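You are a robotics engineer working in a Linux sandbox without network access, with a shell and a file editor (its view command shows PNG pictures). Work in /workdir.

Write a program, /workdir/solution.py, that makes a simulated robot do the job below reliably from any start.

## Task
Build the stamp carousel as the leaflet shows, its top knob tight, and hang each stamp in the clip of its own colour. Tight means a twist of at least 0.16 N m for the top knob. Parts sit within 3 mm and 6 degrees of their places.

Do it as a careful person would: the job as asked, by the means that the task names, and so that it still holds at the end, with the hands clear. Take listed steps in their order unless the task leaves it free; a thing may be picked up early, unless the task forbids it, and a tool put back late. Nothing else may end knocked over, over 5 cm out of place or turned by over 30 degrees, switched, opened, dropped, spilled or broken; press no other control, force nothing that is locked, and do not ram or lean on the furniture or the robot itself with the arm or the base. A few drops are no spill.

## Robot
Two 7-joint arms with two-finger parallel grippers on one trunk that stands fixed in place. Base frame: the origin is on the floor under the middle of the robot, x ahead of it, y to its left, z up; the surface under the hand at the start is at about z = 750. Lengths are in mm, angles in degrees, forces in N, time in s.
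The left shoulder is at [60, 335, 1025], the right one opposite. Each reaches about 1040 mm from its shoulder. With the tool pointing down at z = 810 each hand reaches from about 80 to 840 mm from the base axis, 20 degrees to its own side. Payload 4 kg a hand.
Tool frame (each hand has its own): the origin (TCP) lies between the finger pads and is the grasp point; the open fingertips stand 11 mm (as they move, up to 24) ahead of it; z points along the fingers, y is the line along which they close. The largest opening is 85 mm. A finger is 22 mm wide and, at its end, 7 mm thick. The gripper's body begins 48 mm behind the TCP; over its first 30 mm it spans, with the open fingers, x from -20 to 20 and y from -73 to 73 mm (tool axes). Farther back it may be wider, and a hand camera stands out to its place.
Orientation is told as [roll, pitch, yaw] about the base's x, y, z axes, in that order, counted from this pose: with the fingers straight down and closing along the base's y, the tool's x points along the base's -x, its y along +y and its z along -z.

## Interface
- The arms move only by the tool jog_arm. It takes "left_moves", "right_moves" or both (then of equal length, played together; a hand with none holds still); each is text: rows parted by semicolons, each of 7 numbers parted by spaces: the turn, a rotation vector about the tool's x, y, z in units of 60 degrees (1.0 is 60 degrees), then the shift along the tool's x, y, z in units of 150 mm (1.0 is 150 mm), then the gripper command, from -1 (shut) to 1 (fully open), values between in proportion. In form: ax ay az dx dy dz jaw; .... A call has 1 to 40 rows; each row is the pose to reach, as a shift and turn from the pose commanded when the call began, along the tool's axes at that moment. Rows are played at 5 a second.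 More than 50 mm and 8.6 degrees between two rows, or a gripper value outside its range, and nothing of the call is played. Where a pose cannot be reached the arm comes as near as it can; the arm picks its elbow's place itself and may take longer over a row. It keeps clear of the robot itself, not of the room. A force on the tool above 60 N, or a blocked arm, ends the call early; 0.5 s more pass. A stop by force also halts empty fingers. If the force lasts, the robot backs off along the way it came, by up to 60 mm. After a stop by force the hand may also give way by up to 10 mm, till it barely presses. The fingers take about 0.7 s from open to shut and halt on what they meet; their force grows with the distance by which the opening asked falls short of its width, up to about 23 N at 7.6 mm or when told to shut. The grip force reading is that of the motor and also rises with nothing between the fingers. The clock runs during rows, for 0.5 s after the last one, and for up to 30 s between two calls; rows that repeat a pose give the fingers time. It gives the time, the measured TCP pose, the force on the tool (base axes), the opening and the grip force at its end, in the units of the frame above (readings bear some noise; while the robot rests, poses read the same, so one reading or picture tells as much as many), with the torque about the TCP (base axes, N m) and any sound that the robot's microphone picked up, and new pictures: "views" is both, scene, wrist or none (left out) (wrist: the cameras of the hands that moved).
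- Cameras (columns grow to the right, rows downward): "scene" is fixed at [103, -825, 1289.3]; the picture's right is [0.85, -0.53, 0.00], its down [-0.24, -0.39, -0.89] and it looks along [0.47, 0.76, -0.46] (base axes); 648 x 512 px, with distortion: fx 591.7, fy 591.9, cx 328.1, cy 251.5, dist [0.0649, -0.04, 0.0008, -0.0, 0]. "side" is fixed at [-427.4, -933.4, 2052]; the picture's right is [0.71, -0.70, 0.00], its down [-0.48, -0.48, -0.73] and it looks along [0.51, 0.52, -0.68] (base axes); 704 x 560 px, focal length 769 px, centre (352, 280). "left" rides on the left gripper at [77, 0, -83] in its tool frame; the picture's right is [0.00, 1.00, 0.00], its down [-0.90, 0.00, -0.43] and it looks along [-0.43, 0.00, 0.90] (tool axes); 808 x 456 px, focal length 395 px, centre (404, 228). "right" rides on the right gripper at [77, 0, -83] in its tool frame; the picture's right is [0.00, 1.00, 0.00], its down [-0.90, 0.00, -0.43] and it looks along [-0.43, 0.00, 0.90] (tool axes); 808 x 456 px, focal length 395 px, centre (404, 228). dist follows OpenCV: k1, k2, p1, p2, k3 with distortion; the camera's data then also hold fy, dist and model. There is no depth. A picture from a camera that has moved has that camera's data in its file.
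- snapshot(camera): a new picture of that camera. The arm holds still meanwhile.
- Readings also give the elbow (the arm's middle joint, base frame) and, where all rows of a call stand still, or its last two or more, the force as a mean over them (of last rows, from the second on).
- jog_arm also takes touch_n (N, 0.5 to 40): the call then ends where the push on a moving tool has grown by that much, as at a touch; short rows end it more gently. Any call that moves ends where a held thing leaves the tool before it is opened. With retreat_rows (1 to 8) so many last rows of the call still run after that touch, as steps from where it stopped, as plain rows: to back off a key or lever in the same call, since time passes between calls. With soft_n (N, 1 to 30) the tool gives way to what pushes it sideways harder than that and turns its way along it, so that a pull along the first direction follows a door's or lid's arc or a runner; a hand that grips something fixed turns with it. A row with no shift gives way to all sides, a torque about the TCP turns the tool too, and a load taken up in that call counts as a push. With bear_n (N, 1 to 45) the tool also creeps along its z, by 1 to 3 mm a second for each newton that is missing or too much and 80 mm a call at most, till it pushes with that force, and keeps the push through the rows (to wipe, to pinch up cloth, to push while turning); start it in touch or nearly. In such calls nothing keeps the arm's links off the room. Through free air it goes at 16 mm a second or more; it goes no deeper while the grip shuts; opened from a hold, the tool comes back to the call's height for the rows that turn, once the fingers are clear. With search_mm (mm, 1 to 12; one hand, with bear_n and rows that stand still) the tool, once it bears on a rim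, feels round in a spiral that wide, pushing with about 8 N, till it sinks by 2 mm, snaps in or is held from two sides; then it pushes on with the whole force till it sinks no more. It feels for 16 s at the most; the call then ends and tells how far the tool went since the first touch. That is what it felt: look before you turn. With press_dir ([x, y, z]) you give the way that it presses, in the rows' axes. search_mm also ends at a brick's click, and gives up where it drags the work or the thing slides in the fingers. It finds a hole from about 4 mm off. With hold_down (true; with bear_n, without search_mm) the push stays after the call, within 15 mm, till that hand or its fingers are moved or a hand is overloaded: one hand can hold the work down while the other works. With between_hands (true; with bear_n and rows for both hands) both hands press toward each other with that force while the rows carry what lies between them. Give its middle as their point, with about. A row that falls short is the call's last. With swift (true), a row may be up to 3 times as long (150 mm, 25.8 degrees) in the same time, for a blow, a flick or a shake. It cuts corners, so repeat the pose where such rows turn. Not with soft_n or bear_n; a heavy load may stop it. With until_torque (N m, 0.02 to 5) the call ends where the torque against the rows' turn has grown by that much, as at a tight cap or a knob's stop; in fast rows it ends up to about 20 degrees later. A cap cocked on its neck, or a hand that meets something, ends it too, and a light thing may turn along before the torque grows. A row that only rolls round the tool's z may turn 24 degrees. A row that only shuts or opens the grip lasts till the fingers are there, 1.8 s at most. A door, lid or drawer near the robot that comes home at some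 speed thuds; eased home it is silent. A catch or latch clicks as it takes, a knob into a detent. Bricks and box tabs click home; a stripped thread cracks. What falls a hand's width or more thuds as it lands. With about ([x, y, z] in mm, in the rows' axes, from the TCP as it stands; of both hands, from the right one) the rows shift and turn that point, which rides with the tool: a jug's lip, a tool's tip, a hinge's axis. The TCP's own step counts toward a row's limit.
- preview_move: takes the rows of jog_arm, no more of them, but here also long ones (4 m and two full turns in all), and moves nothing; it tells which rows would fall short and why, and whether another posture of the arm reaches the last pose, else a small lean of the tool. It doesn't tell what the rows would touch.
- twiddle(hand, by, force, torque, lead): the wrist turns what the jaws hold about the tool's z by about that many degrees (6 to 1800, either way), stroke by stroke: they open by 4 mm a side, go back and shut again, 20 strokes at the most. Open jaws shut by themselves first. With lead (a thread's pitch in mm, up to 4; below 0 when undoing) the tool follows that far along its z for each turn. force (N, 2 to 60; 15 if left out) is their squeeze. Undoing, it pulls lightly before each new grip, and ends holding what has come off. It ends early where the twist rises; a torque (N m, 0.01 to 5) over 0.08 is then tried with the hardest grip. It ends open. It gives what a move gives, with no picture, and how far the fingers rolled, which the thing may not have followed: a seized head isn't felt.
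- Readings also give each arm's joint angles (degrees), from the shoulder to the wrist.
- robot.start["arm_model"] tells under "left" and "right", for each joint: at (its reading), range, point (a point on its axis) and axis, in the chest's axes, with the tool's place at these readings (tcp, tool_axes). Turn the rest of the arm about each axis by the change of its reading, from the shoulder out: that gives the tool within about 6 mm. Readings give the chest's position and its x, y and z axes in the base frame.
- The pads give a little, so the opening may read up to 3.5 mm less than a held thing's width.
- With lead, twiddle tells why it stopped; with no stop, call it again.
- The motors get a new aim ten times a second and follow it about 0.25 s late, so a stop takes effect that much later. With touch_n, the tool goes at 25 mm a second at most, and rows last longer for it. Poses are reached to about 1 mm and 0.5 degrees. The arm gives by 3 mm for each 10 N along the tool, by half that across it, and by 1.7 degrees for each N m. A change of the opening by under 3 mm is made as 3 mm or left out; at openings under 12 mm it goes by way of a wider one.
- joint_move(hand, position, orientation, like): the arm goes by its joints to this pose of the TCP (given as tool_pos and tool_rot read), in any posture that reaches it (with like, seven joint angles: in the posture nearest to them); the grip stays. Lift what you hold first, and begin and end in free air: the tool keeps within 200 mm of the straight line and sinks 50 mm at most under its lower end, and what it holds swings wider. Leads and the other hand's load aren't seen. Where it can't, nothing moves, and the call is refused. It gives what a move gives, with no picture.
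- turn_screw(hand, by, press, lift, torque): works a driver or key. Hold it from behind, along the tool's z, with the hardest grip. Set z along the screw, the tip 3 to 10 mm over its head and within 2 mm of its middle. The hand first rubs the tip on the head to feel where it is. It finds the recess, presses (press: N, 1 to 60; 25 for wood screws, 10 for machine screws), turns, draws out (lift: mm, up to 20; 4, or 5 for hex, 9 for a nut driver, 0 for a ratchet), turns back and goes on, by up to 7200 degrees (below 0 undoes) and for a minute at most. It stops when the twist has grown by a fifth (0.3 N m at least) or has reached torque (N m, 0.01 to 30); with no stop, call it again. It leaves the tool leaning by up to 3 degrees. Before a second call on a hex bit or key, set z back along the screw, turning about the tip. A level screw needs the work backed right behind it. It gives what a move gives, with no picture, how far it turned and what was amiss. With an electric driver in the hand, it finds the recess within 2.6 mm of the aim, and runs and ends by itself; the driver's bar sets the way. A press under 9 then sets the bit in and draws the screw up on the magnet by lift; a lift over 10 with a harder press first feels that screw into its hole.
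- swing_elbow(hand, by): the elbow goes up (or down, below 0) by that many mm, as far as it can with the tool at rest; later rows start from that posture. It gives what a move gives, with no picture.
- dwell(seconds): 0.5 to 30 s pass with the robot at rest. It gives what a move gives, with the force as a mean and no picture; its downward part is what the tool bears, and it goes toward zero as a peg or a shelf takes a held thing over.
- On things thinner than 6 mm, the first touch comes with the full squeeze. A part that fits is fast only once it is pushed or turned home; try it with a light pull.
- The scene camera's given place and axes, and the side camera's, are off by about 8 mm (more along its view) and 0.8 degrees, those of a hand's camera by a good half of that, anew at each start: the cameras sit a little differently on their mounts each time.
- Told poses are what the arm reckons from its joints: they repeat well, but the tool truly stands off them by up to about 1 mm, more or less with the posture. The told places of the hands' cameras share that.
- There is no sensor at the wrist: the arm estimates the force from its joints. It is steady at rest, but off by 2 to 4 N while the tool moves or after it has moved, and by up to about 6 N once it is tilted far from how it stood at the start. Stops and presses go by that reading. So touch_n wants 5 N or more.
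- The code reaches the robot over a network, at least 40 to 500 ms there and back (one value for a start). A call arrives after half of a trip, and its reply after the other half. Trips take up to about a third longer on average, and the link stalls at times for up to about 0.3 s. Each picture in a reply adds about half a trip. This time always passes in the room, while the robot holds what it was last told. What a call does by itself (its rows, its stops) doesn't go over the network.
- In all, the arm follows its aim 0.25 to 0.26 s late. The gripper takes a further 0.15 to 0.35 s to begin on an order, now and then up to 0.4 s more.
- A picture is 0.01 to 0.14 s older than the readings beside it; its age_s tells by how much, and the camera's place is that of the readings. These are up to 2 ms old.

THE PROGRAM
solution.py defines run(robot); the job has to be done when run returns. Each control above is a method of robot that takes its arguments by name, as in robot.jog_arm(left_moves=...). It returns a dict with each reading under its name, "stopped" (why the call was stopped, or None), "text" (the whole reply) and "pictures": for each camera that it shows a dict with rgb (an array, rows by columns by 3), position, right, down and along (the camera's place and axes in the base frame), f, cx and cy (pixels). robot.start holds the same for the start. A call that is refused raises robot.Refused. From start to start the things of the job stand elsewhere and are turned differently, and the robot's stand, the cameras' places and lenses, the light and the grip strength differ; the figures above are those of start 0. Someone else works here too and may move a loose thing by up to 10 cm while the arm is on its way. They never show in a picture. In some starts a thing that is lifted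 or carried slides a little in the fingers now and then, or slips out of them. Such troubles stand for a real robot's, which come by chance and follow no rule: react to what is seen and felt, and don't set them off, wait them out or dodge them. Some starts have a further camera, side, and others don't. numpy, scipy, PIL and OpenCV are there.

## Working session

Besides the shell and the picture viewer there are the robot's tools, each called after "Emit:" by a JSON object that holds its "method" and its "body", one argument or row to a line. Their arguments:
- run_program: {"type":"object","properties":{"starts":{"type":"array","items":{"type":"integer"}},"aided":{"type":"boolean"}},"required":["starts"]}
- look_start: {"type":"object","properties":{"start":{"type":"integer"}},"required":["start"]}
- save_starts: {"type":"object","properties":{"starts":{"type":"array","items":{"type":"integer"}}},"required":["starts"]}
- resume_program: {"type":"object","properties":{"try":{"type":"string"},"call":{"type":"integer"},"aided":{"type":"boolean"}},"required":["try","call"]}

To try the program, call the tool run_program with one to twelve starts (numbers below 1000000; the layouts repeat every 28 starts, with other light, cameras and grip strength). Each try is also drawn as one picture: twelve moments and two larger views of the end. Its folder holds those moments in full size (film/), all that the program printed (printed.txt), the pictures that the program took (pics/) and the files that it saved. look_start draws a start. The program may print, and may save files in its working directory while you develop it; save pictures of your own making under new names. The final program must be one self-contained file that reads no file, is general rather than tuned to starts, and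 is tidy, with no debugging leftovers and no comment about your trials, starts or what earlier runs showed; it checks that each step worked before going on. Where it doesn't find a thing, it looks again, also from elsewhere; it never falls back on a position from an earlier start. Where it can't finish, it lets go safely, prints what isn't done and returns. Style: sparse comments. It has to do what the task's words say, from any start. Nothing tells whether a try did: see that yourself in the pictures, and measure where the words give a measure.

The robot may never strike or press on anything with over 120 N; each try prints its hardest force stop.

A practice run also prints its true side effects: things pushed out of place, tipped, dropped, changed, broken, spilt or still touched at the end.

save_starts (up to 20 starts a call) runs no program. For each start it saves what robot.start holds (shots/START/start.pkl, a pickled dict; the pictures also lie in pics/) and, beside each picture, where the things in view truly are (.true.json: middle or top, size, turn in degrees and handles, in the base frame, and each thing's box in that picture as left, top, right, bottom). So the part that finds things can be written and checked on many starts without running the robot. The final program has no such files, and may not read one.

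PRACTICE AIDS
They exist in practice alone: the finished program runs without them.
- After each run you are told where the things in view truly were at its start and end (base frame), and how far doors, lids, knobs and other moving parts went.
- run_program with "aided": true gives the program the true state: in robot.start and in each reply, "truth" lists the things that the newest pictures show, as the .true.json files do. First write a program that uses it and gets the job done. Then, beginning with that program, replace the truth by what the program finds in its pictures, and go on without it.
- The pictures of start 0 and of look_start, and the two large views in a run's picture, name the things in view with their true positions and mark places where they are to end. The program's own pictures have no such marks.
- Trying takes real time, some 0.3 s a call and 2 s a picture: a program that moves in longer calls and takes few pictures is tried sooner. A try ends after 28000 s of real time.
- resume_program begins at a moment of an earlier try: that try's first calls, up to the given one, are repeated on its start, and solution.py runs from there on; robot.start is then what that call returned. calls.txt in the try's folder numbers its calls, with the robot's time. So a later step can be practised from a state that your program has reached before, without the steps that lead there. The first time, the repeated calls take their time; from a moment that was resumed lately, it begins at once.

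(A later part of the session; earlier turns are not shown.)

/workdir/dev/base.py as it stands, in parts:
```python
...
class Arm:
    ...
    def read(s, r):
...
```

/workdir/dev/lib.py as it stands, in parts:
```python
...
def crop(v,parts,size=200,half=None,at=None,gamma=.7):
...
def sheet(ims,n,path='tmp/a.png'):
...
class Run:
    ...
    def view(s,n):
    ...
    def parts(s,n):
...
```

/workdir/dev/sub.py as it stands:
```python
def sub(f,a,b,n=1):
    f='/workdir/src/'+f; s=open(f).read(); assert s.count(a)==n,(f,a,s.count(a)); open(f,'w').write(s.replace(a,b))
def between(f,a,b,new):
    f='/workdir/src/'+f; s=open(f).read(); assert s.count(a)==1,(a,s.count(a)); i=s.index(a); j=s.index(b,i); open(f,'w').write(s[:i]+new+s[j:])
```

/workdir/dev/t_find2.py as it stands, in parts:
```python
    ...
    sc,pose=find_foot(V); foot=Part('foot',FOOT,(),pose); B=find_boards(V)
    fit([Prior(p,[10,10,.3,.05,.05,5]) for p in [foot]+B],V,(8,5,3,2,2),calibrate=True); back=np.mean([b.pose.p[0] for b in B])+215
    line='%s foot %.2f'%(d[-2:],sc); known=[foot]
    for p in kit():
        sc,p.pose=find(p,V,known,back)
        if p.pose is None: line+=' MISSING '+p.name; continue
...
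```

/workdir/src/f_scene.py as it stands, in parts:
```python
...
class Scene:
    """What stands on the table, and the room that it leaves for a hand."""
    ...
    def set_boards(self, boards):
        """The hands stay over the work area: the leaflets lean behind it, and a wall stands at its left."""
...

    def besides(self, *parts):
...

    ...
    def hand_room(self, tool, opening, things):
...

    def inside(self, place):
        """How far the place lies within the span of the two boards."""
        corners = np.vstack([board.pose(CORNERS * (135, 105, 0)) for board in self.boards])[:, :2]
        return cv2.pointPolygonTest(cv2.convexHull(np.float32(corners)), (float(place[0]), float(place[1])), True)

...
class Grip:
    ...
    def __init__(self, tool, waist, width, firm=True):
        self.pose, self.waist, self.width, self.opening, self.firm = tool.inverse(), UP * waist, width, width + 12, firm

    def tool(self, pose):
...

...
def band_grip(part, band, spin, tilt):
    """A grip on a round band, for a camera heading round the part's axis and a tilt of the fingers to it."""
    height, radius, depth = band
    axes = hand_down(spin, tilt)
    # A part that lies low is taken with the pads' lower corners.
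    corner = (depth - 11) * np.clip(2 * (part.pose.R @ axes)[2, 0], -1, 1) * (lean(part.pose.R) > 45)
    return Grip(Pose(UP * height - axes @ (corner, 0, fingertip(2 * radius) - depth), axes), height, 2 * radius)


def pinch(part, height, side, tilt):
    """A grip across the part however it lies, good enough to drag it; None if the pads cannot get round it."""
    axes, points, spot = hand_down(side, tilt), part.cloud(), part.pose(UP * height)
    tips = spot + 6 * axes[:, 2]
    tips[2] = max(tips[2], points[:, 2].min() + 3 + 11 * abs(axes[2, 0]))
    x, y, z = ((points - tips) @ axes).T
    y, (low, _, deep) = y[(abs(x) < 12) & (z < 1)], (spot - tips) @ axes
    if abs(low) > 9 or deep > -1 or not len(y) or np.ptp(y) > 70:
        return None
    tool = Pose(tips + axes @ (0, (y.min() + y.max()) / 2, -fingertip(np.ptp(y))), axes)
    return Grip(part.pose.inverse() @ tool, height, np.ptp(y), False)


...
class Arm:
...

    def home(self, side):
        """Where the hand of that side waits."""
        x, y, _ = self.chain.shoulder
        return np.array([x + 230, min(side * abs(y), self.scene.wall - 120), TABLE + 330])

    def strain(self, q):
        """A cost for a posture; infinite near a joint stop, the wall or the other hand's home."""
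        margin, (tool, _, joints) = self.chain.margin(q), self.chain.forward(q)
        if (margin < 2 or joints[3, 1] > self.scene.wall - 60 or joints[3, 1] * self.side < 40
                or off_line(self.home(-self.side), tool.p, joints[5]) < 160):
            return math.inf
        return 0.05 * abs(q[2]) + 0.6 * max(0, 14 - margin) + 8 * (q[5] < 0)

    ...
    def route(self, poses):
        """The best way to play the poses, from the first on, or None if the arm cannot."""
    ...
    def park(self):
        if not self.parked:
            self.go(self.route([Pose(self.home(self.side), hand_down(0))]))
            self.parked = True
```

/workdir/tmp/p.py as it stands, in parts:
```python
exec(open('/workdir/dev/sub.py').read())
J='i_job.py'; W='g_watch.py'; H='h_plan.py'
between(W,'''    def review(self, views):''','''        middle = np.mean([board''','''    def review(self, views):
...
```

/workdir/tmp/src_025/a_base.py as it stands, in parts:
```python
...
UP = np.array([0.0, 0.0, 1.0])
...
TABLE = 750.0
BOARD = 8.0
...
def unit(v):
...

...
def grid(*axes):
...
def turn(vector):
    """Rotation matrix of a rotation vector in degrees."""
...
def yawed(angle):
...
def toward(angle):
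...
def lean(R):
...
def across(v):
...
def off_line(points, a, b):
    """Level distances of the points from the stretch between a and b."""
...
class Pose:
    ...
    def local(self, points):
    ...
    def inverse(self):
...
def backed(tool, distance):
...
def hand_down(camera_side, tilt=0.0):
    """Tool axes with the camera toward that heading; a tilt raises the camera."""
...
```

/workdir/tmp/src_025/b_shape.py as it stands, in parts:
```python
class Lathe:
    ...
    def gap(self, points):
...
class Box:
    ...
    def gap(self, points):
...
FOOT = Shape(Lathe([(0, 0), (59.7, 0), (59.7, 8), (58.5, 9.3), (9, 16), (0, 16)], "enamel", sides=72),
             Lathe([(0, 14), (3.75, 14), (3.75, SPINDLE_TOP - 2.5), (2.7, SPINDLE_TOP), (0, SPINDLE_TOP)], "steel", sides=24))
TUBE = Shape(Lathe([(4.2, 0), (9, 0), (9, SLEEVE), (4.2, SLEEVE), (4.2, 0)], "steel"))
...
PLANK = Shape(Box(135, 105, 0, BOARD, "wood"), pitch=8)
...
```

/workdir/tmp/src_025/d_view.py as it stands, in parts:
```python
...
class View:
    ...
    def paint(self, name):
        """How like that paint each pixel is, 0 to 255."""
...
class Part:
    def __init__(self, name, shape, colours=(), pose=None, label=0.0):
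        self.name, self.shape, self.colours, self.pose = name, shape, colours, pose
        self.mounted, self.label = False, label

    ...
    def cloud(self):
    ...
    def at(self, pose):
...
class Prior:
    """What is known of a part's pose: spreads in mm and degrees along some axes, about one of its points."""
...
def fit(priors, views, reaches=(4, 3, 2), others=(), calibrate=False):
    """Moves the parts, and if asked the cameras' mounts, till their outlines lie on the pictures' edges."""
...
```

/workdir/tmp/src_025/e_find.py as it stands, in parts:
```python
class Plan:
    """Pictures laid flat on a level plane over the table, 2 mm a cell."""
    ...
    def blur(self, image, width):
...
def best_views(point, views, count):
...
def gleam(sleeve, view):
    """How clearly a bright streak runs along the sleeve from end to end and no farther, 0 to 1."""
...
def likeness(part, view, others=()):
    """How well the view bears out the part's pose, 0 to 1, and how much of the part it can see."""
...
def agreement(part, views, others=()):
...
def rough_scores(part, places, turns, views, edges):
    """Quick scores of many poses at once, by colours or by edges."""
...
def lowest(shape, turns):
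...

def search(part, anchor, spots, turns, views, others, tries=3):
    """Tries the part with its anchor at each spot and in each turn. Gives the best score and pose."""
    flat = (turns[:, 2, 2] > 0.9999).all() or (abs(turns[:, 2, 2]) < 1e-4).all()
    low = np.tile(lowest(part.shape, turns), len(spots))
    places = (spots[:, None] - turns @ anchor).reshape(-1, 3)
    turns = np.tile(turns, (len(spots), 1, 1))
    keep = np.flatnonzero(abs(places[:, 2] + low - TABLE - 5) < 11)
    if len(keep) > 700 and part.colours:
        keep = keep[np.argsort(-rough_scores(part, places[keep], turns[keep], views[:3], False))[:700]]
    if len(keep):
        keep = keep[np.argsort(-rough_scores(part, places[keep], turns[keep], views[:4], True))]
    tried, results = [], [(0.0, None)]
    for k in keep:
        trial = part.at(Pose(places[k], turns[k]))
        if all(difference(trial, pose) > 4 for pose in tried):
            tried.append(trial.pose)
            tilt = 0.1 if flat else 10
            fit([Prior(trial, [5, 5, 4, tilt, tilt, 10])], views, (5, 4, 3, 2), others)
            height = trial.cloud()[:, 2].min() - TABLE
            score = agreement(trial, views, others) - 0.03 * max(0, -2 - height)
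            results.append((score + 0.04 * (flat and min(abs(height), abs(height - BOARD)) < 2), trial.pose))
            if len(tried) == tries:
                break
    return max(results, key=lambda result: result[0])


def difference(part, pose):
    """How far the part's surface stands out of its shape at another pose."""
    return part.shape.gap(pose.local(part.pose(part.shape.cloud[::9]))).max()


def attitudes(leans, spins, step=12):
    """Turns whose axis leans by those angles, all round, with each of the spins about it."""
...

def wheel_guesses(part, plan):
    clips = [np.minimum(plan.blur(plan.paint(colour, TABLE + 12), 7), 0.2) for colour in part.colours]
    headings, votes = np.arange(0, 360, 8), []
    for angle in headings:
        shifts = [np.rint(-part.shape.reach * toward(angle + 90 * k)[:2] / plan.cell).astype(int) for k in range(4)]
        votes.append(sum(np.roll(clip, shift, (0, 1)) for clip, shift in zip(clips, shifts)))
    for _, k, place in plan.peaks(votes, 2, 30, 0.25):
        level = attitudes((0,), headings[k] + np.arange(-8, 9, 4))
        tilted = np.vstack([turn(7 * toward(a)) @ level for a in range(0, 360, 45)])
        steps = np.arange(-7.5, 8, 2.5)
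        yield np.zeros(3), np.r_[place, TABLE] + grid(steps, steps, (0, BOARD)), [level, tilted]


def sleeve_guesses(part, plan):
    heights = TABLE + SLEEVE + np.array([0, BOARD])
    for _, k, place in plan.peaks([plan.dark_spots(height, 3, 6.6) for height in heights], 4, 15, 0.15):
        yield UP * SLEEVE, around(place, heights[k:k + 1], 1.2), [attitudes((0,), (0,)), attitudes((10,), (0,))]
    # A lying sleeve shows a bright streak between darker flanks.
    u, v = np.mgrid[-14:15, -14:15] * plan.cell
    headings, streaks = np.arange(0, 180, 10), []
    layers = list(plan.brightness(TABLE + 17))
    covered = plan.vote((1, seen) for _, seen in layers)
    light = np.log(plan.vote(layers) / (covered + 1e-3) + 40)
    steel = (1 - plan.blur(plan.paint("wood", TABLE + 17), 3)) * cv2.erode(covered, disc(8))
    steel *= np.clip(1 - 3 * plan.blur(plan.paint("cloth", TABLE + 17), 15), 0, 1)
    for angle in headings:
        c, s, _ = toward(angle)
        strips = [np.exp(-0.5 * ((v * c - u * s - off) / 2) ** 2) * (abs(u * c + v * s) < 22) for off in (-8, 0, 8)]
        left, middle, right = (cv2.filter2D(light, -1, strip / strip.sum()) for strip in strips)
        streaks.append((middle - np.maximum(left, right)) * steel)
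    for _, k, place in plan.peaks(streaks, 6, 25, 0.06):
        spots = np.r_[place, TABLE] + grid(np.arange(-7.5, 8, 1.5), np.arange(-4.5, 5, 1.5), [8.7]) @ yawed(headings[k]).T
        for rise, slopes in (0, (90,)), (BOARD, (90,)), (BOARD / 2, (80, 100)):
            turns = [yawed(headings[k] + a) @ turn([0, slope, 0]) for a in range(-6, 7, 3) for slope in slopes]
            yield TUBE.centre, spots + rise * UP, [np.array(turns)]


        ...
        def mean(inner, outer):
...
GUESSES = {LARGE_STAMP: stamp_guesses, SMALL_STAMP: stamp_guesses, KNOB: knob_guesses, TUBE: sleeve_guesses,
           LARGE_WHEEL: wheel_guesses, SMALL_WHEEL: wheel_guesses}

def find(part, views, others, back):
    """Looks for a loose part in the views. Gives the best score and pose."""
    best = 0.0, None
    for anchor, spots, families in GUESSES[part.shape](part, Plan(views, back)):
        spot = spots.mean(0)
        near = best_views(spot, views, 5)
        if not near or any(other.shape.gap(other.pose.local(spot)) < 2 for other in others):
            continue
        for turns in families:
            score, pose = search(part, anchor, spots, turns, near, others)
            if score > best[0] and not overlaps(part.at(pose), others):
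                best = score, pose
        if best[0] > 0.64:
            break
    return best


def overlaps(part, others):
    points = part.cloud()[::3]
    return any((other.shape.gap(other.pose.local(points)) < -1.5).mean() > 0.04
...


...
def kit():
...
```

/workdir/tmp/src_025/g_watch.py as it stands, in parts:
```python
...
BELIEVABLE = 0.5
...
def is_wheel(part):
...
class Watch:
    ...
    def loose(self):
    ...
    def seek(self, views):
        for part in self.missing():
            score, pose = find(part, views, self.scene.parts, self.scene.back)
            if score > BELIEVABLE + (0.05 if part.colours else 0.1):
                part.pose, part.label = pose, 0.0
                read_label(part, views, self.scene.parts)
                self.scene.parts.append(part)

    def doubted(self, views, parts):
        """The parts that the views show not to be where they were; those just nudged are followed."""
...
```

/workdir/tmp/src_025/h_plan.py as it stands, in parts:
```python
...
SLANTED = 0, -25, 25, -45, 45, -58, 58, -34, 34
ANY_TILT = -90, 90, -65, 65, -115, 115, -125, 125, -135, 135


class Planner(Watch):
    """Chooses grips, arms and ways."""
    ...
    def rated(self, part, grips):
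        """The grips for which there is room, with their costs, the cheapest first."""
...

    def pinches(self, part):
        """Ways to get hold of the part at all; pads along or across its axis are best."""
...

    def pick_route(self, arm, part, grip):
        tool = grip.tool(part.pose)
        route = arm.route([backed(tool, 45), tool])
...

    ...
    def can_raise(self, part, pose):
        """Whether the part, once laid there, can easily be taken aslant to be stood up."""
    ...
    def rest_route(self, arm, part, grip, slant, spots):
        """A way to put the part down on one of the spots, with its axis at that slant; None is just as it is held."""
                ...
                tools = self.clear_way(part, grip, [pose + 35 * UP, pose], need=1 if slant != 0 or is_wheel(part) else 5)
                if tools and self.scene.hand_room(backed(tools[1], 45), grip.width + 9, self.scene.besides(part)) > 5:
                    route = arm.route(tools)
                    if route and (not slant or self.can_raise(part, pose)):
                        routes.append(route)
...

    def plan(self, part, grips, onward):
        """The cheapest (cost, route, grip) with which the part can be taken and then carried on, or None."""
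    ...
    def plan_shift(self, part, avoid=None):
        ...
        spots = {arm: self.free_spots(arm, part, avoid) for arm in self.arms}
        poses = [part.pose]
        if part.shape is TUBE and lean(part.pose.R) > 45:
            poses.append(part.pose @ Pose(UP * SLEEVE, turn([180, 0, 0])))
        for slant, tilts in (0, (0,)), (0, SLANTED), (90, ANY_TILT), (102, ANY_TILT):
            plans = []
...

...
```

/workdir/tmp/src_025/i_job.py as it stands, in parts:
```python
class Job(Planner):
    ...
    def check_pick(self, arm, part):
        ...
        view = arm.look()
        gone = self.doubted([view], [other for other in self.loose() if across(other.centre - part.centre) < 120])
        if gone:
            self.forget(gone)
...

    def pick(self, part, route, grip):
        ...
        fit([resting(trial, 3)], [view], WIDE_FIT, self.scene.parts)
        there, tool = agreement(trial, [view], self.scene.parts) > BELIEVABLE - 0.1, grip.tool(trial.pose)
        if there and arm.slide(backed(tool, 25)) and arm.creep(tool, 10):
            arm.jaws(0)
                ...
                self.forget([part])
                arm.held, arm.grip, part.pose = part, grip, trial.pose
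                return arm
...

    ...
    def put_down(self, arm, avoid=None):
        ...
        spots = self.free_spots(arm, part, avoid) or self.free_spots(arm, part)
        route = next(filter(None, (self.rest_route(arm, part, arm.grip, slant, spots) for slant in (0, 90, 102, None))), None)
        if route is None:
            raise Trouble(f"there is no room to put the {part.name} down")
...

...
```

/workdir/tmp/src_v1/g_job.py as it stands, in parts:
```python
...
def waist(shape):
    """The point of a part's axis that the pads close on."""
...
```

```bash
cd /workdir && export OMP_NUM_THREADS=1 OPENBLAS_NUM_THREADS=1 && grep -n "home" src/*.py && cat > tmp/e.py <<'E'
exec(open('/workdir/dev/sub.py').read())
sub('f_scene.py','''        self.home = Pose(self.chain.shoulder * (1, 1, 0) + (230, 0, TABLE + 330), hand_down(0))
''','')
sub('f_scene.py','off_line(self.home.p * (1, -1, 1), tool.p, joints[5])','off_line(self.home(-self.side), tool.p, joints[5])')
sub('f_scene.py','self.route([self.home])','self.route([Pose(self.home(self.side), hand_down(0))])')
sub('f_scene.py','''    def strain(self, q):
''','''    def home(self, side):
        """Where the hand of that side waits."""
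        x, y, _ = self.chain.shoulder
        return np.array([x + 230, min(side * abs(y), self.scene.wall - 120), TABLE + 330])

    def strain(self, q):
''')
E
python tmp/e.py; python dev/dry.py 17 21 | cut -c1-120; grep -n "doubted\|found.*sleeve\|== pick second" runs/023_start6/log.txt | cut -c1-150 | head -30; grep -n "sleeve\|!!" runs/023_start8/log.txt | cut -c1-150 | tail -20
```

```text
src/f_scene.py:113:        self.home = Pose(self.chain.shoulder * (1, 1, 0) + (230, 0, TABLE + 330), hand_down(0))
src/f_scene.py:185:        """A cost for a posture; infinite near a joint stop, the wall or the other hand's home."""
src/f_scene.py:188:                or off_line(self.home.p * (1, -1, 1), tool.p, joints[5]) < 160):
src/f_scene.py:291:            self.go(self.route([self.home]))
17 17s calls 308 [ 496. -139.] [ 430. -120.] [] | teals/r L92 t-45 c0, footf/r t0 c0, firss/r t0 c0, largw/l t0 c0, red 
21 17s calls 279 [ 429. -123.] [ 429. -123.] [] | yells/r L88 t-45 c0, firss/l t0 c0, largw/l L5 t0 c0, yells/r t0 c0, g
26:    found first sleeve [ 483.3 -149.1  774.9] lean 0 yaw -9 0.75 label 0.00
27:    found second sleeve [301.  229.2 758.7] lean 90 yaw -174 0.78 label 0.00
347:== pick second sleeve left lean 91 tilt 58 cam 12  [301.1 229.3 758.6]
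368:== pick second sleeve left lean 0 tilt 0 cam -135  [475.7 165.5 784. ]
395:    found second sleeve [515.9 -76.7 756.6] lean 90 yaw -99 0.88 label 0.00
397:== pick second sleeve right lean 90 tilt -90 cam 87  [515.9 -76.7 756.6]
419:== pick second sleeve right lean 89 tilt 90 cam -55  [ 504.9 -134.2  757.6]
422:    doubted ['second sleeve']
430:    found second sleeve [ 505.  -134.2  757.1] lean 90 yaw -30 0.72 label 0.00
432:== pick second sleeve right lean 90 tilt 90 cam -56  [ 505.  -134.2  757.1]
434:    doubted ['second sleeve']
441:    found second sleeve [ 505.  -134.4  757.1] lean 90 yaw 30 0.72 label 0.00
443:== pick second sleeve right lean 90 tilt -90 cam 124  [ 505.  -134.4  757.1]
464:== pick second sleeve right lean 90 tilt 58 cam -55  [ 504.9 -135.   758.2]
485:== pick second sleeve right lean 0 tilt 0 cam 105  [ 505.3 -135.1  777. ]
536:    hold second sleeve True 0.73 [ 0.8 -0.1  0. ] [ 0.2 -0.2  0.3] label 0.00
540:    hold second sleeve True 0.82 [0. 0. 0.] [ 0.1  0.1 -2.6] label 0.00
543:INJ drop second sleeve 32.28 [460.1 -27.9 962. ]
551:    seated second sleeve False 0.09 [460.2 -27.9 936. ] lean 0.1 yaw -132.4
552:    found second sleeve [436.6 -85.7 757.7] lean 90 yaw -112 0.75 label 0.00
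555:== pick second sleeve right lean 90 tilt -90 cam -105 PINCH [436.6 -85.7 757.7]
575:    found second sleeve [ 452.6 -174.4  758.2] lean 90 yaw 86 0.75 label 0.00
578:!! make_room: there is no way to take the second sleeve
584:    found second sleeve [ 451.9 -174.7  760.7] lean 90 yaw -52 0.78 label 0.00
587:!! make_room: there is no way to take the second sleeve
593:    found second sleeve [ 452.5 -175.7  758.2] lean 90 yaw -119 0.73 label 0.00
596:!! make_room: there is no way to take the second sleeve
602:    found second sleeve [ 452.4 -175.3  758.6] lean 90 yaw -108 0.72 label 0.00
605:!! make_room: there is no way to take the second sleeve
611:    found second sleeve [ 452.3 -175.3  759.8] lean 90 yaw 158 0.70 label 0.00
614:!! make_room: there is no way to take the second sleeve
620:    found second sleeve [ 452.4 -175.2  758.9] lean 90 yaw -120 0.74 label 0.00
623:!! make_room: there is no way to take the second sleeve
629:    found second sleeve [ 452.3 -175.3  760.1] lean 90 yaw -136 0.71 label 0.00
632:!! make_room: there is no way to take the second sleeve
```

```bash
cd /workdir && export OMP_NUM_THREADS=1 OPENBLAS_NUM_THREADS=1 && sed -n 417,445p runs/023_start6/log.txt | cut -c1-140; cat > tmp/t.py <<'E'
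exec(open('/workdir/dev/lib.py').read())
R=Run('023_start6'); ims=[]
for n in [k for k in R.L if 355<=k<=376]:
    v=R.view(n); P=R.parts(n); s=Part('s',TUBE,(),Pose(*R.L[376 if 376 in R.L else n]['parts']['second sleeve'][:2]))
    s=Part('s',TUBE,(),Pose(*R.L[n]['parts']['second sleeve'][:2]))
    o=[p for k,p in P.items() if k!='second sleeve']
    try: print(n,s.centre,likeness(s,v,o),gleam(s,v)); ims.append(crop(v,[s],300,45))
    except Exception as e: print(n,e)
sheet(ims,4)
E
python tmp/t.py
```

```text
#355 639 r jog_ [ 513.3 -148.1  821.8] miss [-0.6 -0.3  0.5] 0.1 F[-1  1  1] w26.7 
== make_room cpu 64 wall 857
== pick second sleeve right lean 89 tilt 90 cam -55  [ 504.9 -134.2  757.6]
#357 641 r jog_ [ 513.3 -148.1  865. ] miss [-0.1 -0.8 -0. ] 0.1 F[-1  1  1] w26.7 
#358 651 r join [ 513.7 -147.   864.7] miss [-0.4 -0.2  0.1] 0.1 F[0 2 2] w26.7 
    doubted ['second sleeve']
!! pick: the second sleeve is no longer where it was
== hunt cpu 66 wall 871
#360 664 r join [ 487.5 -139.1  982. ] miss [ 0.1 -0.1 -0.3] 0.2 F[-1  0 -1] w26.7 
#361 665 r jog_ [ 487.5 -139.1  982. ] miss [-0.  -0.1 -0.4] 0.3 F[-1  0 -1] w85.2 
#363 670 r join [ 497.1 -118.   982. ] miss [ 0.4  0.  -0. ] 0.2 F[-2  1  1] w85.2 
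#365 676 r join [ 522.8 -132.4  982. ] miss [-0.5 -0.1 -0.2] 0.2 F[ 0 -1  0] w85.2 
    foot True 0.73 [449.7   9.3 749.9] [ 0.6 -0.7 -0.1] | l 0.72 yaw 179.4 lean 0.0
    found second sleeve [ 505.  -134.2  757.1] lean 90 yaw -30 0.72 label 0.00
== make_room cpu 68 wall 897
== pick second sleeve right lean 90 tilt 90 cam -56  [ 505.  -134.2  757.1]
#367 683 r join [ 513.9 -147.4  864.6] miss [-0.3  0.3 -0.6] 0.1 F[-1  1  1] w85.2 
    doubted ['second sleeve']
!! pick: the second sleeve is no longer where it was
== hunt cpu 69 wall 906
#369 696 r join [ 488.1 -140.5  982. ] miss [-0.   0.1  0.1] 0.2 F[0 1 1] w85.2 
#371 700 r join [ 495.8 -118.7  982. ] miss [-0.1  0.5  0.7] 0.1 F[-1  0 -1] w85.2 
#373 706 r join [ 522.7 -130.9  982. ] miss [ 0.2 -0.1 -0. ] 0.2 F[-1  1  1] w85.2 
    foot True 0.74 [449.7   9.1 749.8] [ 0.  -0.1 -0.1] | l 0.73 yaw 179.4 lean 0.1
    found second sleeve [ 505.  -134.4  757.1] lean 90 yaw 30 0.72 label 0.00
== make_room cpu 71 wall 933
== pick second sleeve right lean 90 tilt -90 cam 124  [ 505.  -134.4  757.1]
#375 716 r join [ 514.  -147.6  864.6] miss [ 0.1 -0.4 -0.2] 0.1 F[-1  1  1] w85.2 
#377 718 r jog_ [ 514.  -147.6  821.5] miss [ 0.   0.2 -0.3] 0.1 F[-3  1  0] w29.7 
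356 [ 504.72 -134.84  757.56] (0.565387844926706, np.float64(1.0)) 0.907177
359 [ 504.87 -134.2   757.57] (0.3394226893557666, np.float64(1.0)) 0.13013649
362 [ 504.87 -134.2   757.57] (0.6992113234144768, np.float64(1.0)) 1.0
364 [ 504.87 -134.2   757.57] (0.7638684162415863, np.float64(1.0)) 1.0
366 [ 504.87 -134.2   757.57] (0.7581501336154335, np.float64(1.0)) 1.0
368 [ 504.97 -134.19  757.15] (0.3316917947302468, np.float64(1.0)) 0.0
370 [ 504.97 -134.19  757.15] (0.6986940772368396, np.float64(1.0)) 1.0
372 [ 504.97 -134.19  757.15] (0.7662868549005442, np.float64(1.0)) 1.0
374 [ 504.97 -134.19  757.15] (0.7483570129159501, np.float64(1.0)) 1.0
376 [ 505.04 -134.38  757.07] (0.6806377779434695, np.float64(1.0)) 1.0
```

View /workdir/tmp/a.png

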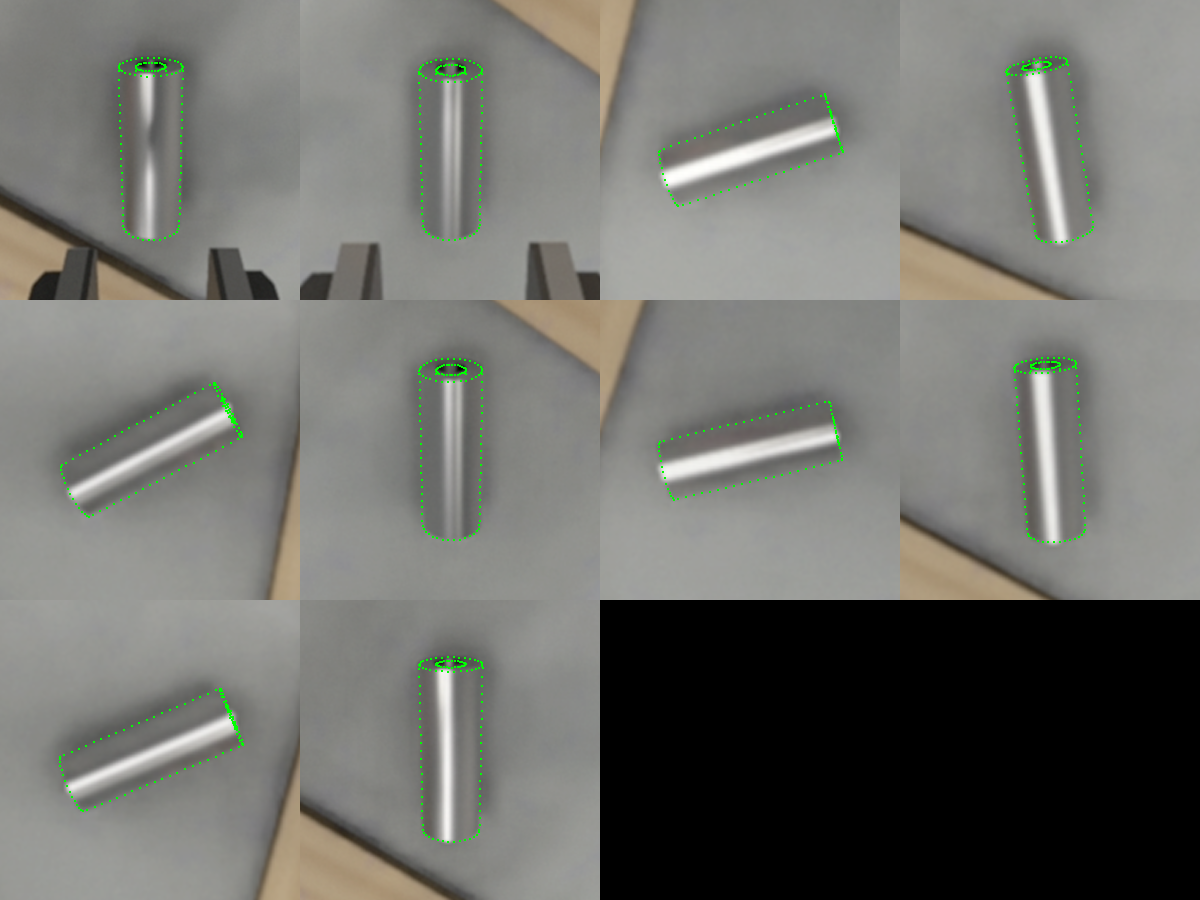

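```bash
cd /workdir && export OMP_NUM_THREADS=1 OPENBLAS_NUM_THREADS=1 && (python dev/t_find2.py 0,3,7,10,11,13,17 false sl > tmp/f0a.txt & python dev/t_find2.py 19,20,21,23,26,021_start31,021_start45 false sl > tmp/f0b.txt; wait); cat tmp/f0a.txt tmp/f0b.txt | sed 's/ la[0-9].* kn[_0-9]*//' ; cat > tmp/e.py <<'E'
exec(open('/workdir/dev/sub.py').read())
between('e_find.py','''    beyond = np.maximum(light[:, ::6]''','''

def likeness''','''    ridge = light[4:-4] - np.maximum(light[:-8], light[8:])
    streaks = [m[:, 1:-1].min(1) - np.maximum(m[:, ::6].max(1), floor) for m, floor in ((light, np.median(light)), (ridge, 0))]
    return np.clip(np.concatenate(streaks).max() / 0.25, 0, 1)
''')
E
python tmp/e.py; python tmp/t.py
```

```text
0 foot 0.77 fi92 se82 || false fi44[ 758 -438  759] 21s
3 foot 0.61 fi92 se_82 || false fi41[ 542 -539  777] 20s
7 foot 0.50 fi92 se82 || false fi57[  99 -475  766] 20s
10 foot 0.58 fi82 se90 || false fi47[263  16 760] 21s
11 foot 0.76 fi93 se_88 || false 20s
13 foot 0.47 fi89 se83 || false 21s
17 foot 0.56 fi91 se_85 || false fi48[443  36 758] 21s
19 foot 0.65 fi81 se89 || false 19s
20 foot 0.59 fi88 se_86 || false 20s
21 foot 0.68 fi85 se_81 || false 20s
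23 foot 0.54 fi91 se_88 || false fi55[ 175 -172  764] 20s
26 foot 0.58 fi87 se_80 || false fi46[ 741 -413  768] 23s
31 foot 0.63 fi86 se_72 || false fi46[ 227 -488  759] 24s
45 foot 0.58 fi95 se_84 || false fi49[444  38 758] 19s
356 [ 504.72 -134.84  757.56] (0.6025170563524873, np.float64(1.0)) 1.0
359 [ 504.87 -134.2   757.57] (0.4346770205958818, np.float64(1.0)) 0.5775585
362 [ 504.87 -134.2   757.57] (0.6992113234144768, np.float64(1.0)) 1.0
364 [ 504.87 -134.2   757.57] (0.7638684162415863, np.float64(1.0)) 1.0
366 [ 504.87 -134.2   757.57] (0.7581501336154335, np.float64(1.0)) 1.0
368 [ 504.97 -134.19  757.15] (0.5990150768381481, np.float64(1.0)) 1.0
370 [ 504.97 -134.19  757.15] (0.6986940772368396, np.float64(1.0)) 1.0
372 [ 504.97 -134.19  757.15] (0.7662868549005442, np.float64(1.0)) 1.0
374 [ 504.97 -134.19  757.15] (0.7483570129159501, np.float64(1.0)) 1.0
376 [ 505.04 -134.38  757.07] (0.6806377779434695, np.float64(1.0)) 1.0
```

```bash
cd /workdir && export OMP_NUM_THREADS=1 OPENBLAS_NUM_THREADS=1 && cat > tmp/e.py <<'E'
exec(open('/workdir/dev/sub.py').read())
# ground-aware search
between('e_find.py','def search(part, anchor','def difference(','''def search(part, anchor, spots, turns, views, scene):
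    """Tries the part with its anchor at each spot and in each turn. Gives the best score and pose."""
    flat = (abs(turns[:, 2, 2]) > 0.9999).all() or (abs(turns[:, 2, 2]) < 1e-4).all()
    tilt = 0.1 if flat else 10
    low = np.tile(lowest(part.shape, turns), len(spots))
    places = (spots[:, None] - turns @ anchor).reshape(-1, 3)
    turns = np.tile(turns, (len(spots), 1, 1))
    keep = np.flatnonzero(abs(places[:, 2] + low - TABLE - 6) < 12)
    if len(keep) > 700 and part.colours:
        keep = keep[np.argsort(-rough_scores(part, places[keep], turns[keep], views[:3], False))[:700]]
    if len(keep):
        keep = keep[np.argsort(-rough_scores(part, places[keep], turns[keep], views[:4], True))]
    tried, results = [], [(0.0, None)]
    for k in keep:
        trial = part.at(Pose(places[k], turns[k]))
        if all(difference(trial, pose) > 4 for pose in tried):
            tried.append(trial.pose)
            fit([Prior(trial, [5, 5, 4, tilt, tilt, 10])], views, (5, 4, 3, 2), scene.parts)
            if scene.clearance(trial) < -1.5:
                trial.pose += -scene.clearance(trial) * UP
                fit([Prior(trial, [5, 5, 0.1, tilt, tilt, 10])], views, (5, 3, 2), scene.parts)
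            height = scene.clearance(trial)
            score = agreement(trial, views, scene.parts) - 0.03 * max(0, -2 - height)
            results.append((score + 0.04 * (flat and abs(height) < 2), trial.pose))
            if len(tried) == 3:
                break
    return max(results, key=lambda result: result[0])


''')
between('e_find.py','def find(part, views','def overlaps(','''def find(part, views, scene):
    """Looks for a loose part in the views. Gives the best score and pose."""
    best = 0.0, None
    for anchor, spots, families in GUESSES[part.shape](part, Plan(views, scene.back)):
        spot = spots.mean(0)
        near = best_views(spot, views, 5)
        if not near or any(other.shape.gap(other.pose.local(spot)) < 2 for other in scene.parts):
            continue
        for turns in families:
            score, pose = search(part, anchor, spots, turns, near, scene)
            if score > best[0] and not overlaps(part.at(pose), scene.parts):
                best = score, pose
        if best[0] > 0.64:
            break
    return best


''')
between('e_find.py','def wheel_guesses(','def sleeve_guesses(','''def wheel_guesses(part, plan):
    """Places where the four colours stand in their order, either way up."""
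    headings, steps, peaks = np.arange(0, 360, 8), np.arange(-7.5, 8, 2.5), []
    for height in (12, 26):
        clips = [np.minimum(plan.blur(plan.paint(colour, TABLE + height), 7), 0.2) for colour in part.colours]
        for way_up in np.eye(3), turn([180, 0, 0]):
            arms = np.array([way_up @ toward(90 * k) for k in range(4)]) * (part.shape.reach - 3) / plan.cell
            shifts = [np.rint(-arms @ yawed(angle).T).astype(int)[:, :2] for angle in headings]
            votes = [sum(np.roll(clip, shift, (0, 1)) for clip, shift in zip(clips, four)) for four in shifts]
            peaks += [(vote, headings[k], place, way_up) for vote, k, place in plan.peaks(votes, 2, 30, 0.25)]
    for _, angle, place, way_up in sorted(peaks, key=lambda peak: -peak[0])[:4]:
        level = attitudes((0,), angle + np.arange(-8, 9, 4)) @ way_up
        tilted = [np.vstack([turn(tilt * toward(a)) @ level[::2] for a in range(0, 360, 30)]) for tilt in (7, 15, 25)]
        yield part.shape.centre, np.r_[place, TABLE] + grid(steps, steps, (8.5, 16.5, 24.5, 32.5)), [level] + tilted


''')
sub('f_scene.py','''    def inside(self, place):''','''    def clearance(self, part):
        """How far the part floats over the table, the boards or the foot; below 0 where it is sunk into them."""
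        points = part.cloud()
        ground = [BOARD * (abs(board.pose.local(points)[:, :2]) < (133, 103)).all(1) for board in self.boards]
        for foot in (other for other in self.parts if other.shape is FOOT):
            ground.append(np.interp(np.hypot(*(points - foot.pose.p)[:, :2].T), (9, 57, 58), (16, 9.3, 0)))
        return (points[:, 2] - TABLE - np.max(ground, 0)).min()

    def inside(self, place):''')
sub('g_watch.py','find(part, views, self.scene.parts, self.scene.back)','find(part, views, self.scene)')
# trust
sub('d_view.py','self.mounted, self.label = False, label','self.mounted, self.trusted, self.label = False, False, label')
sub('g_watch.py','''                part.pose, part.label = pose, 0.0
''','''                part.trusted = part.pose is not None and difference(part, pose) < 3
                part.pose, part.label = pose, 0.0
''')
sub('i_job.py','''        gone = self.doubted([view], [other for other in self.loose() if across(other.centre - part.centre) < 120])
''','''        near = [other for other in self.loose() if across(other.centre - part.centre) < 120 and not other.trusted]
        gone = self.doubted([view], near)
''')
sub('i_job.py','''        there, tool = agreement(trial, [view], self.scene.parts) > BELIEVABLE - 0.1, grip.tool(trial.pose)
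        if there and arm''','''        seen = agreement(trial, [view], self.scene.parts) > BELIEVABLE - 0.1
        pose, there, part.trusted = trial.pose if seen else part.pose, seen or part.trusted, False
        tool = grip.tool(pose)
        if there and arm''')
sub('i_job.py','arm.held, arm.grip, part.pose = part, grip, trial.pose','arm.held, arm.grip, part.pose = part, grip, pose')
# pinches and the flip
sub('f_scene.py','tool.inverse(), UP * waist, width','tool.inverse(), waist, width')
sub('f_scene.py','axes), height, 2 * radius)','axes), UP * height, 2 * radius)')
sub('f_scene.py','def pinch(part, height, side, tilt):','def pinch(part, waist, side, tilt, firm):')
sub('f_scene.py','A grip across the part however it lies, good enough to drag it; None if the pads cannot get round it.','A grip across that point of the part, however it lies; None if the pads cannot get round it.')
sub('f_scene.py','part.cloud(), part.pose(UP * height)','part.cloud(), part.pose(waist)')
sub('f_scene.py','@ tool, height, np.ptp(y), False)','@ tool, waist, np.ptp(y), firm)')
between('h_plan.py','    def pinches(self','    def pick_route(','''    def pinches(self, part, firm=False):
        """Ways to get hold of the part at all: a wheel by a clip, others best along or across their axis."""
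        waists = np.outer(np.linspace(7, part.shape.height - 7, round(part.shape.height / 14)), UP)
        if is_wheel(part):
            waists = [part.shape.reach * toward(90 * k) + 2.5 * UP for k in range(4)]
        options = []
        for how in itertools.product(waists, range(0, 360, 15), (0, 25, 45, 60)):
            grip = pinch(part, *how, firm)
            if grip:
                jaws = grip.pose.R[1]
                skew = jaws[2] ** 2 * (1 - jaws[2] ** 2) + abs(jaws[:2] @ unit(grip.waist[:2]))
                options.append((30 * skew, grip))
        return self.rated(part, options)

''')
sub('h_plan.py','''                if tools and self.scene.hand_room(backed(tools[1], 45), grip.width + 9, self.scene.besides(part)) > 5:
                    route = arm.route(tools)
                    if route and (not slant or self.can_raise(part, pose)):''','''                if slant == ON_EDGE and grip.tool(pose).p[2] < pose.p[2]:
                    return None
                if tools and self.scene.hand_room(backed(tools[1], 45), grip.width + 9, self.scene.besides(part)) > 5:
                    route = arm.route(tools)
                    if route and (slant not in LYING or self.can_raise(part, pose)):''')
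sub('h_plan.py','''        poses = [part.pose]
        if part.shape is TUBE''','''        if is_wheel(part) and lean(part.pose.R) > 90:
            return self.plan(part, self.pinches(part, True),
                             lambda arm, _, grip: self.rest_route(arm, part, grip, ON_EDGE, spots[arm]))
        poses = [part.pose]
        if part.shape is TUBE''')
sub('h_plan.py','(0, SLANTED), (90, ANY_TILT), (102, ANY_TILT):','(0, SLANTED), *((slant, ANY_TILT) for slant in LYING):')
sub('h_plan.py','''ANY_TILT = -90, 90, -65, 65, -115, 115, -125, 125, -135, 135
''','''ANY_TILT = -90, 90, -65, 65, -115, 115, -125, 125, -135, 135
# Slants at which a part is put down. An upturned wheel is set on edge, so that it tips over the right way up.
LYING, ON_EDGE = (90, 102), 62
''')
sub('i_job.py','''        route = next(filter(None, (self.rest_route(arm, part, arm.grip, slant, spots) for slant in (0, 90, 102, None))), None)
''','''        slants = (0, ON_EDGE, None) if is_wheel(part) else (0, *LYING, None)
        route = next(filter(None, (self.rest_route(arm, part, arm.grip, slant, spots) for slant in slants)), None)
''')
E
python tmp/e.py; python - <<'E'
s=open('/workdir/dev/t_find2.py').read()
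s=s.replace("back=np.mean([b.pose.p[0] for b in B])+215","S=Scene(); S.set_boards(B)").replace("known=[foot]","known=S.parts=[foot]").replace("find(p,V,known,back)","find(p,V,S)")
open('/workdir/dev/t_find2.py','w').write(s)
E
cat > dev/t_refind.py <<'E'
# python dev/t_refind.py run first_view part  -> repeats the search on three views
exec(open('/workdir/dev/lib.py').read())
def refind(d,n0,name,count=3):
    R=Run(d); ns=[n for n in R.L if n>=n0][:count]; V=[R.view(n) for n in ns]; P=R.parts(ns[-1]); P.pop(name,None)
    S=Scene(); S.set_boards([Part('board',PLANK,(),Pose(*b)) for b in R.L[ns[-1]]['boards']]); S.parts=list(P.values())
    p={k.name:k for k in kit()}[name]; t=time.time(); sc,p.pose=find(p,V,S)
    print(d,ns,name,'%.2f'%sc,p.pose and (p.centre,'lean %.0f clear %.1f'%(lean(p.pose.R),S.clearance(p))),'%.1fs'%(time.time()-t),flush=True)
    return [crop(v,[p],300) for v in V] if p.pose else []
if __name__=='__main__':
    ims=[]
    for a in sys.argv[1:]:
        d,n,name=a.split(':'); ims+=refind(d,int(n),name)
    sheet(ims,3)
E
grep -n "hunt" -A7 runs/023_start9/log.txt | grep "#.*join\|found\|hunt" | head -12 | cut -c1-90; grep -n "hunt" -A8 runs/023_start6/log.txt | grep "#.*join\|found\|hunt" | sed -n 20,42p | cut -c1-110;  sed -n 565,584p runs/023_start8/log.txt | cut -c1-70
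```

```text
91:== hunt cpu 30 wall 265
92-#76 178 l join [ 309.5  335.3 1060. ] miss [-0.4  0.4  0. ] 0.3 F[ 2 -1  0] w37.2 
93-#77 186 r join [423.8 -54.5 982. ] miss [-0.2  0.3  0.4] 0.1 F[0 0 2] w26.8 
95-#80 192 r join [436.4 -35.1 982. ] miss [-0.   0.1 -0.1] 0.2 F[ 1 -1  3] w85.1 
96-#82 199 r join [459.6 -53.3 982. ] miss [ 0.1 -0.2 -0.2] 0.2 F[ 2 -2  0] w85.1 
133:== hunt cpu 65 wall 472
134-#123 358 r join [424.9 -59.  982. ] miss [-0.4 -0.5  0.3] 0.2 F[1 0 0] w85.1 
135-#125 363 r join [432.2 -37.  982. ] miss [-0.7  0.1 -0.2] 0.2 F[ 3 -1 -2] w85.1 
136-#127 369 r join [459.3 -48.7 982. ] miss [-0.3 -0.   0.4] 0.2 F[2 0 0] w85.1 
139-    found large wheel NOT
140-#129 378 r join [ 306.8 -334.3 1060. ] miss [-0.5 -0.2 -0.3] 0.2 F[1 0 0] w85.1 
165:== hunt cpu 92 wall 632
430-    found second sleeve [ 505.  -134.2  757.1] lean 90 yaw -30 0.72 label 0.00
436:== hunt cpu 69 wall 906
437-#369 696 r join [ 488.1 -140.5  982. ] miss [-0.   0.1  0.1] 0.2 F[0 1 1] w85.2 
438-#371 700 r join [ 495.8 -118.7  982. ] miss [-0.1  0.5  0.7] 0.1 F[-1  0 -1] w85.2 
439-#373 706 r join [ 522.7 -130.9  982. ] miss [ 0.2 -0.1 -0. ] 0.2 F[-1  1  1] w85.2 
441-    found second sleeve [ 505.  -134.4  757.1] lean 90 yaw 30 0.72 label 0.00
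444-#375 716 r join [ 514.  -147.6  864.6] miss [ 0.1 -0.4 -0.2] 0.1 F[-1  1  1] w85.2 
533:== hunt cpu 78 wall 1136
534-#456 837 r join [ 309.6 -335.2 1060. ] miss [-0.7 -0.3 -0.4] 0.2 F[0 1 0] w36.9 
535-#457 844 l join [448.7  23.3 982. ] miss [ 0.  -0.1  0.1] 0.4 F[1 1 1] w84.9 
536-#459 849 l join [465.2   7.  982. ] miss [-0.  -0.1  0.2] 0.3 F[ 1 -1 -1] w84.9 
537-#461 856 l join [484.   29.7 982. ] miss [0.1 0.4 0.1] 0.2 F[ 1 -1 -1] w84.9 
540-    found small wheel NOT
541-#463 874 l join [329.1 232.5 982. ] miss [ 0.4 -0.3  0. ] 0.2 F[ 0 -2 -1] w84.9 
573:== hunt cpu 108 wall 1327
574-#500 1004 l join [449.4  30.  982. ] miss [-0.1 -0.2 -0. ] 0.3 F[2 1 0] w84.9 
575-#502 1009 l join [458.7   8.8 982. ] miss [ 0.2 -0.1  0. ] 0.2 F[ 1  1 -1] w84.9 
576-#504 1015 l join [484.5  23.  982. ] miss [-0.3 -0.3 -0.3] 0.2 F[ 2  0 -2] w84.9 
579-    found small wheel NOT
580-#506 1032 l join [341.2 232.3 982. ] miss [-0.  -0.3  0.1] 0.3 F[1 1 0] w84.9 
581-#508 1034 l join [481.2 232.3 982. ] miss [ 0.2  0.4 -0.4] 0.2 F[ 0 -1 -1] w84.9 
610:== hunt cpu 127 wall 1497
612-#543 1127 l join [614.7  57.7 982. ] miss [-0.5 -0.   0.2] 0.2 F[1 0 0] w39.9 
#484 1100 r jog_ to6 [ 449.4 -179.7  776.7] miss [-0.   0.2  8.4] 0.2 
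#485 1101 r jog_ [ 449.4 -179.5  785. ] miss [0. 0. 0.] 0.1 F[2 1 0] w
#486 1103 r jog_ [ 449.4 -179.9  830. ] miss [ 0.  -0.   0.5] 0.1 F[ 1
== hunt cpu 88 wall 1369
#487 1104 r jog_ [ 449.4 -179.9  864.8] miss [-0.2  0.1  0.3] 0.1 F[ 1
#488 1119 r join [ 434.6 -177.2  982. ] miss [0.2 0.  0.2] 0.2 F[ 1  0
#489 1122 r jog_ [ 434.6 -177.2  982. ] miss [0.1 0.  0.2] 0.1 F[ 1  0
#491 1127 r join [ 445.7 -156.9  982. ] miss [ 0.1  0.2 -0.1] 0.3 F[ 3
#493 1134 r join [ 470.2 -173.1  982. ] miss [-0.4 -0.2 -0.2] 0.2 F[ 1
    foot True 0.75 [474.2   0.7 750.6] [-0.1  0.4  0.1] | l 0.79 yaw -
    found second sleeve [ 452.6 -174.4  758.2] lean 90 yaw 86 0.75 lab
== make_room cpu 90 wall 1405
== drag cpu 91 wall 1405
!! make_room: there is no way to take the second sleeve
== hunt cpu 91 wall 1406
#495 1148 r join [ 434.6 -175.1  982. ] miss [-0.1 -0.3  0.1] 0.2 F[ 2
#497 1154 r join [ 448.8 -156.8  982. ] miss [-0.6  0.3 -0.3] 0.2 F[ 2
#499 1161 r join [ 470.4 -176.9  982. ] miss [ 0.3 -0.2  0.2] 0.2 F[ 2
    foot True 0.75 [474.1   0.6 750.2] [-0.1 -0.2 -0.4] | l 0.79 yaw -
    found second sleeve [ 451.9 -174.7  760.7] lean 90 yaw -52 0.78 la
```

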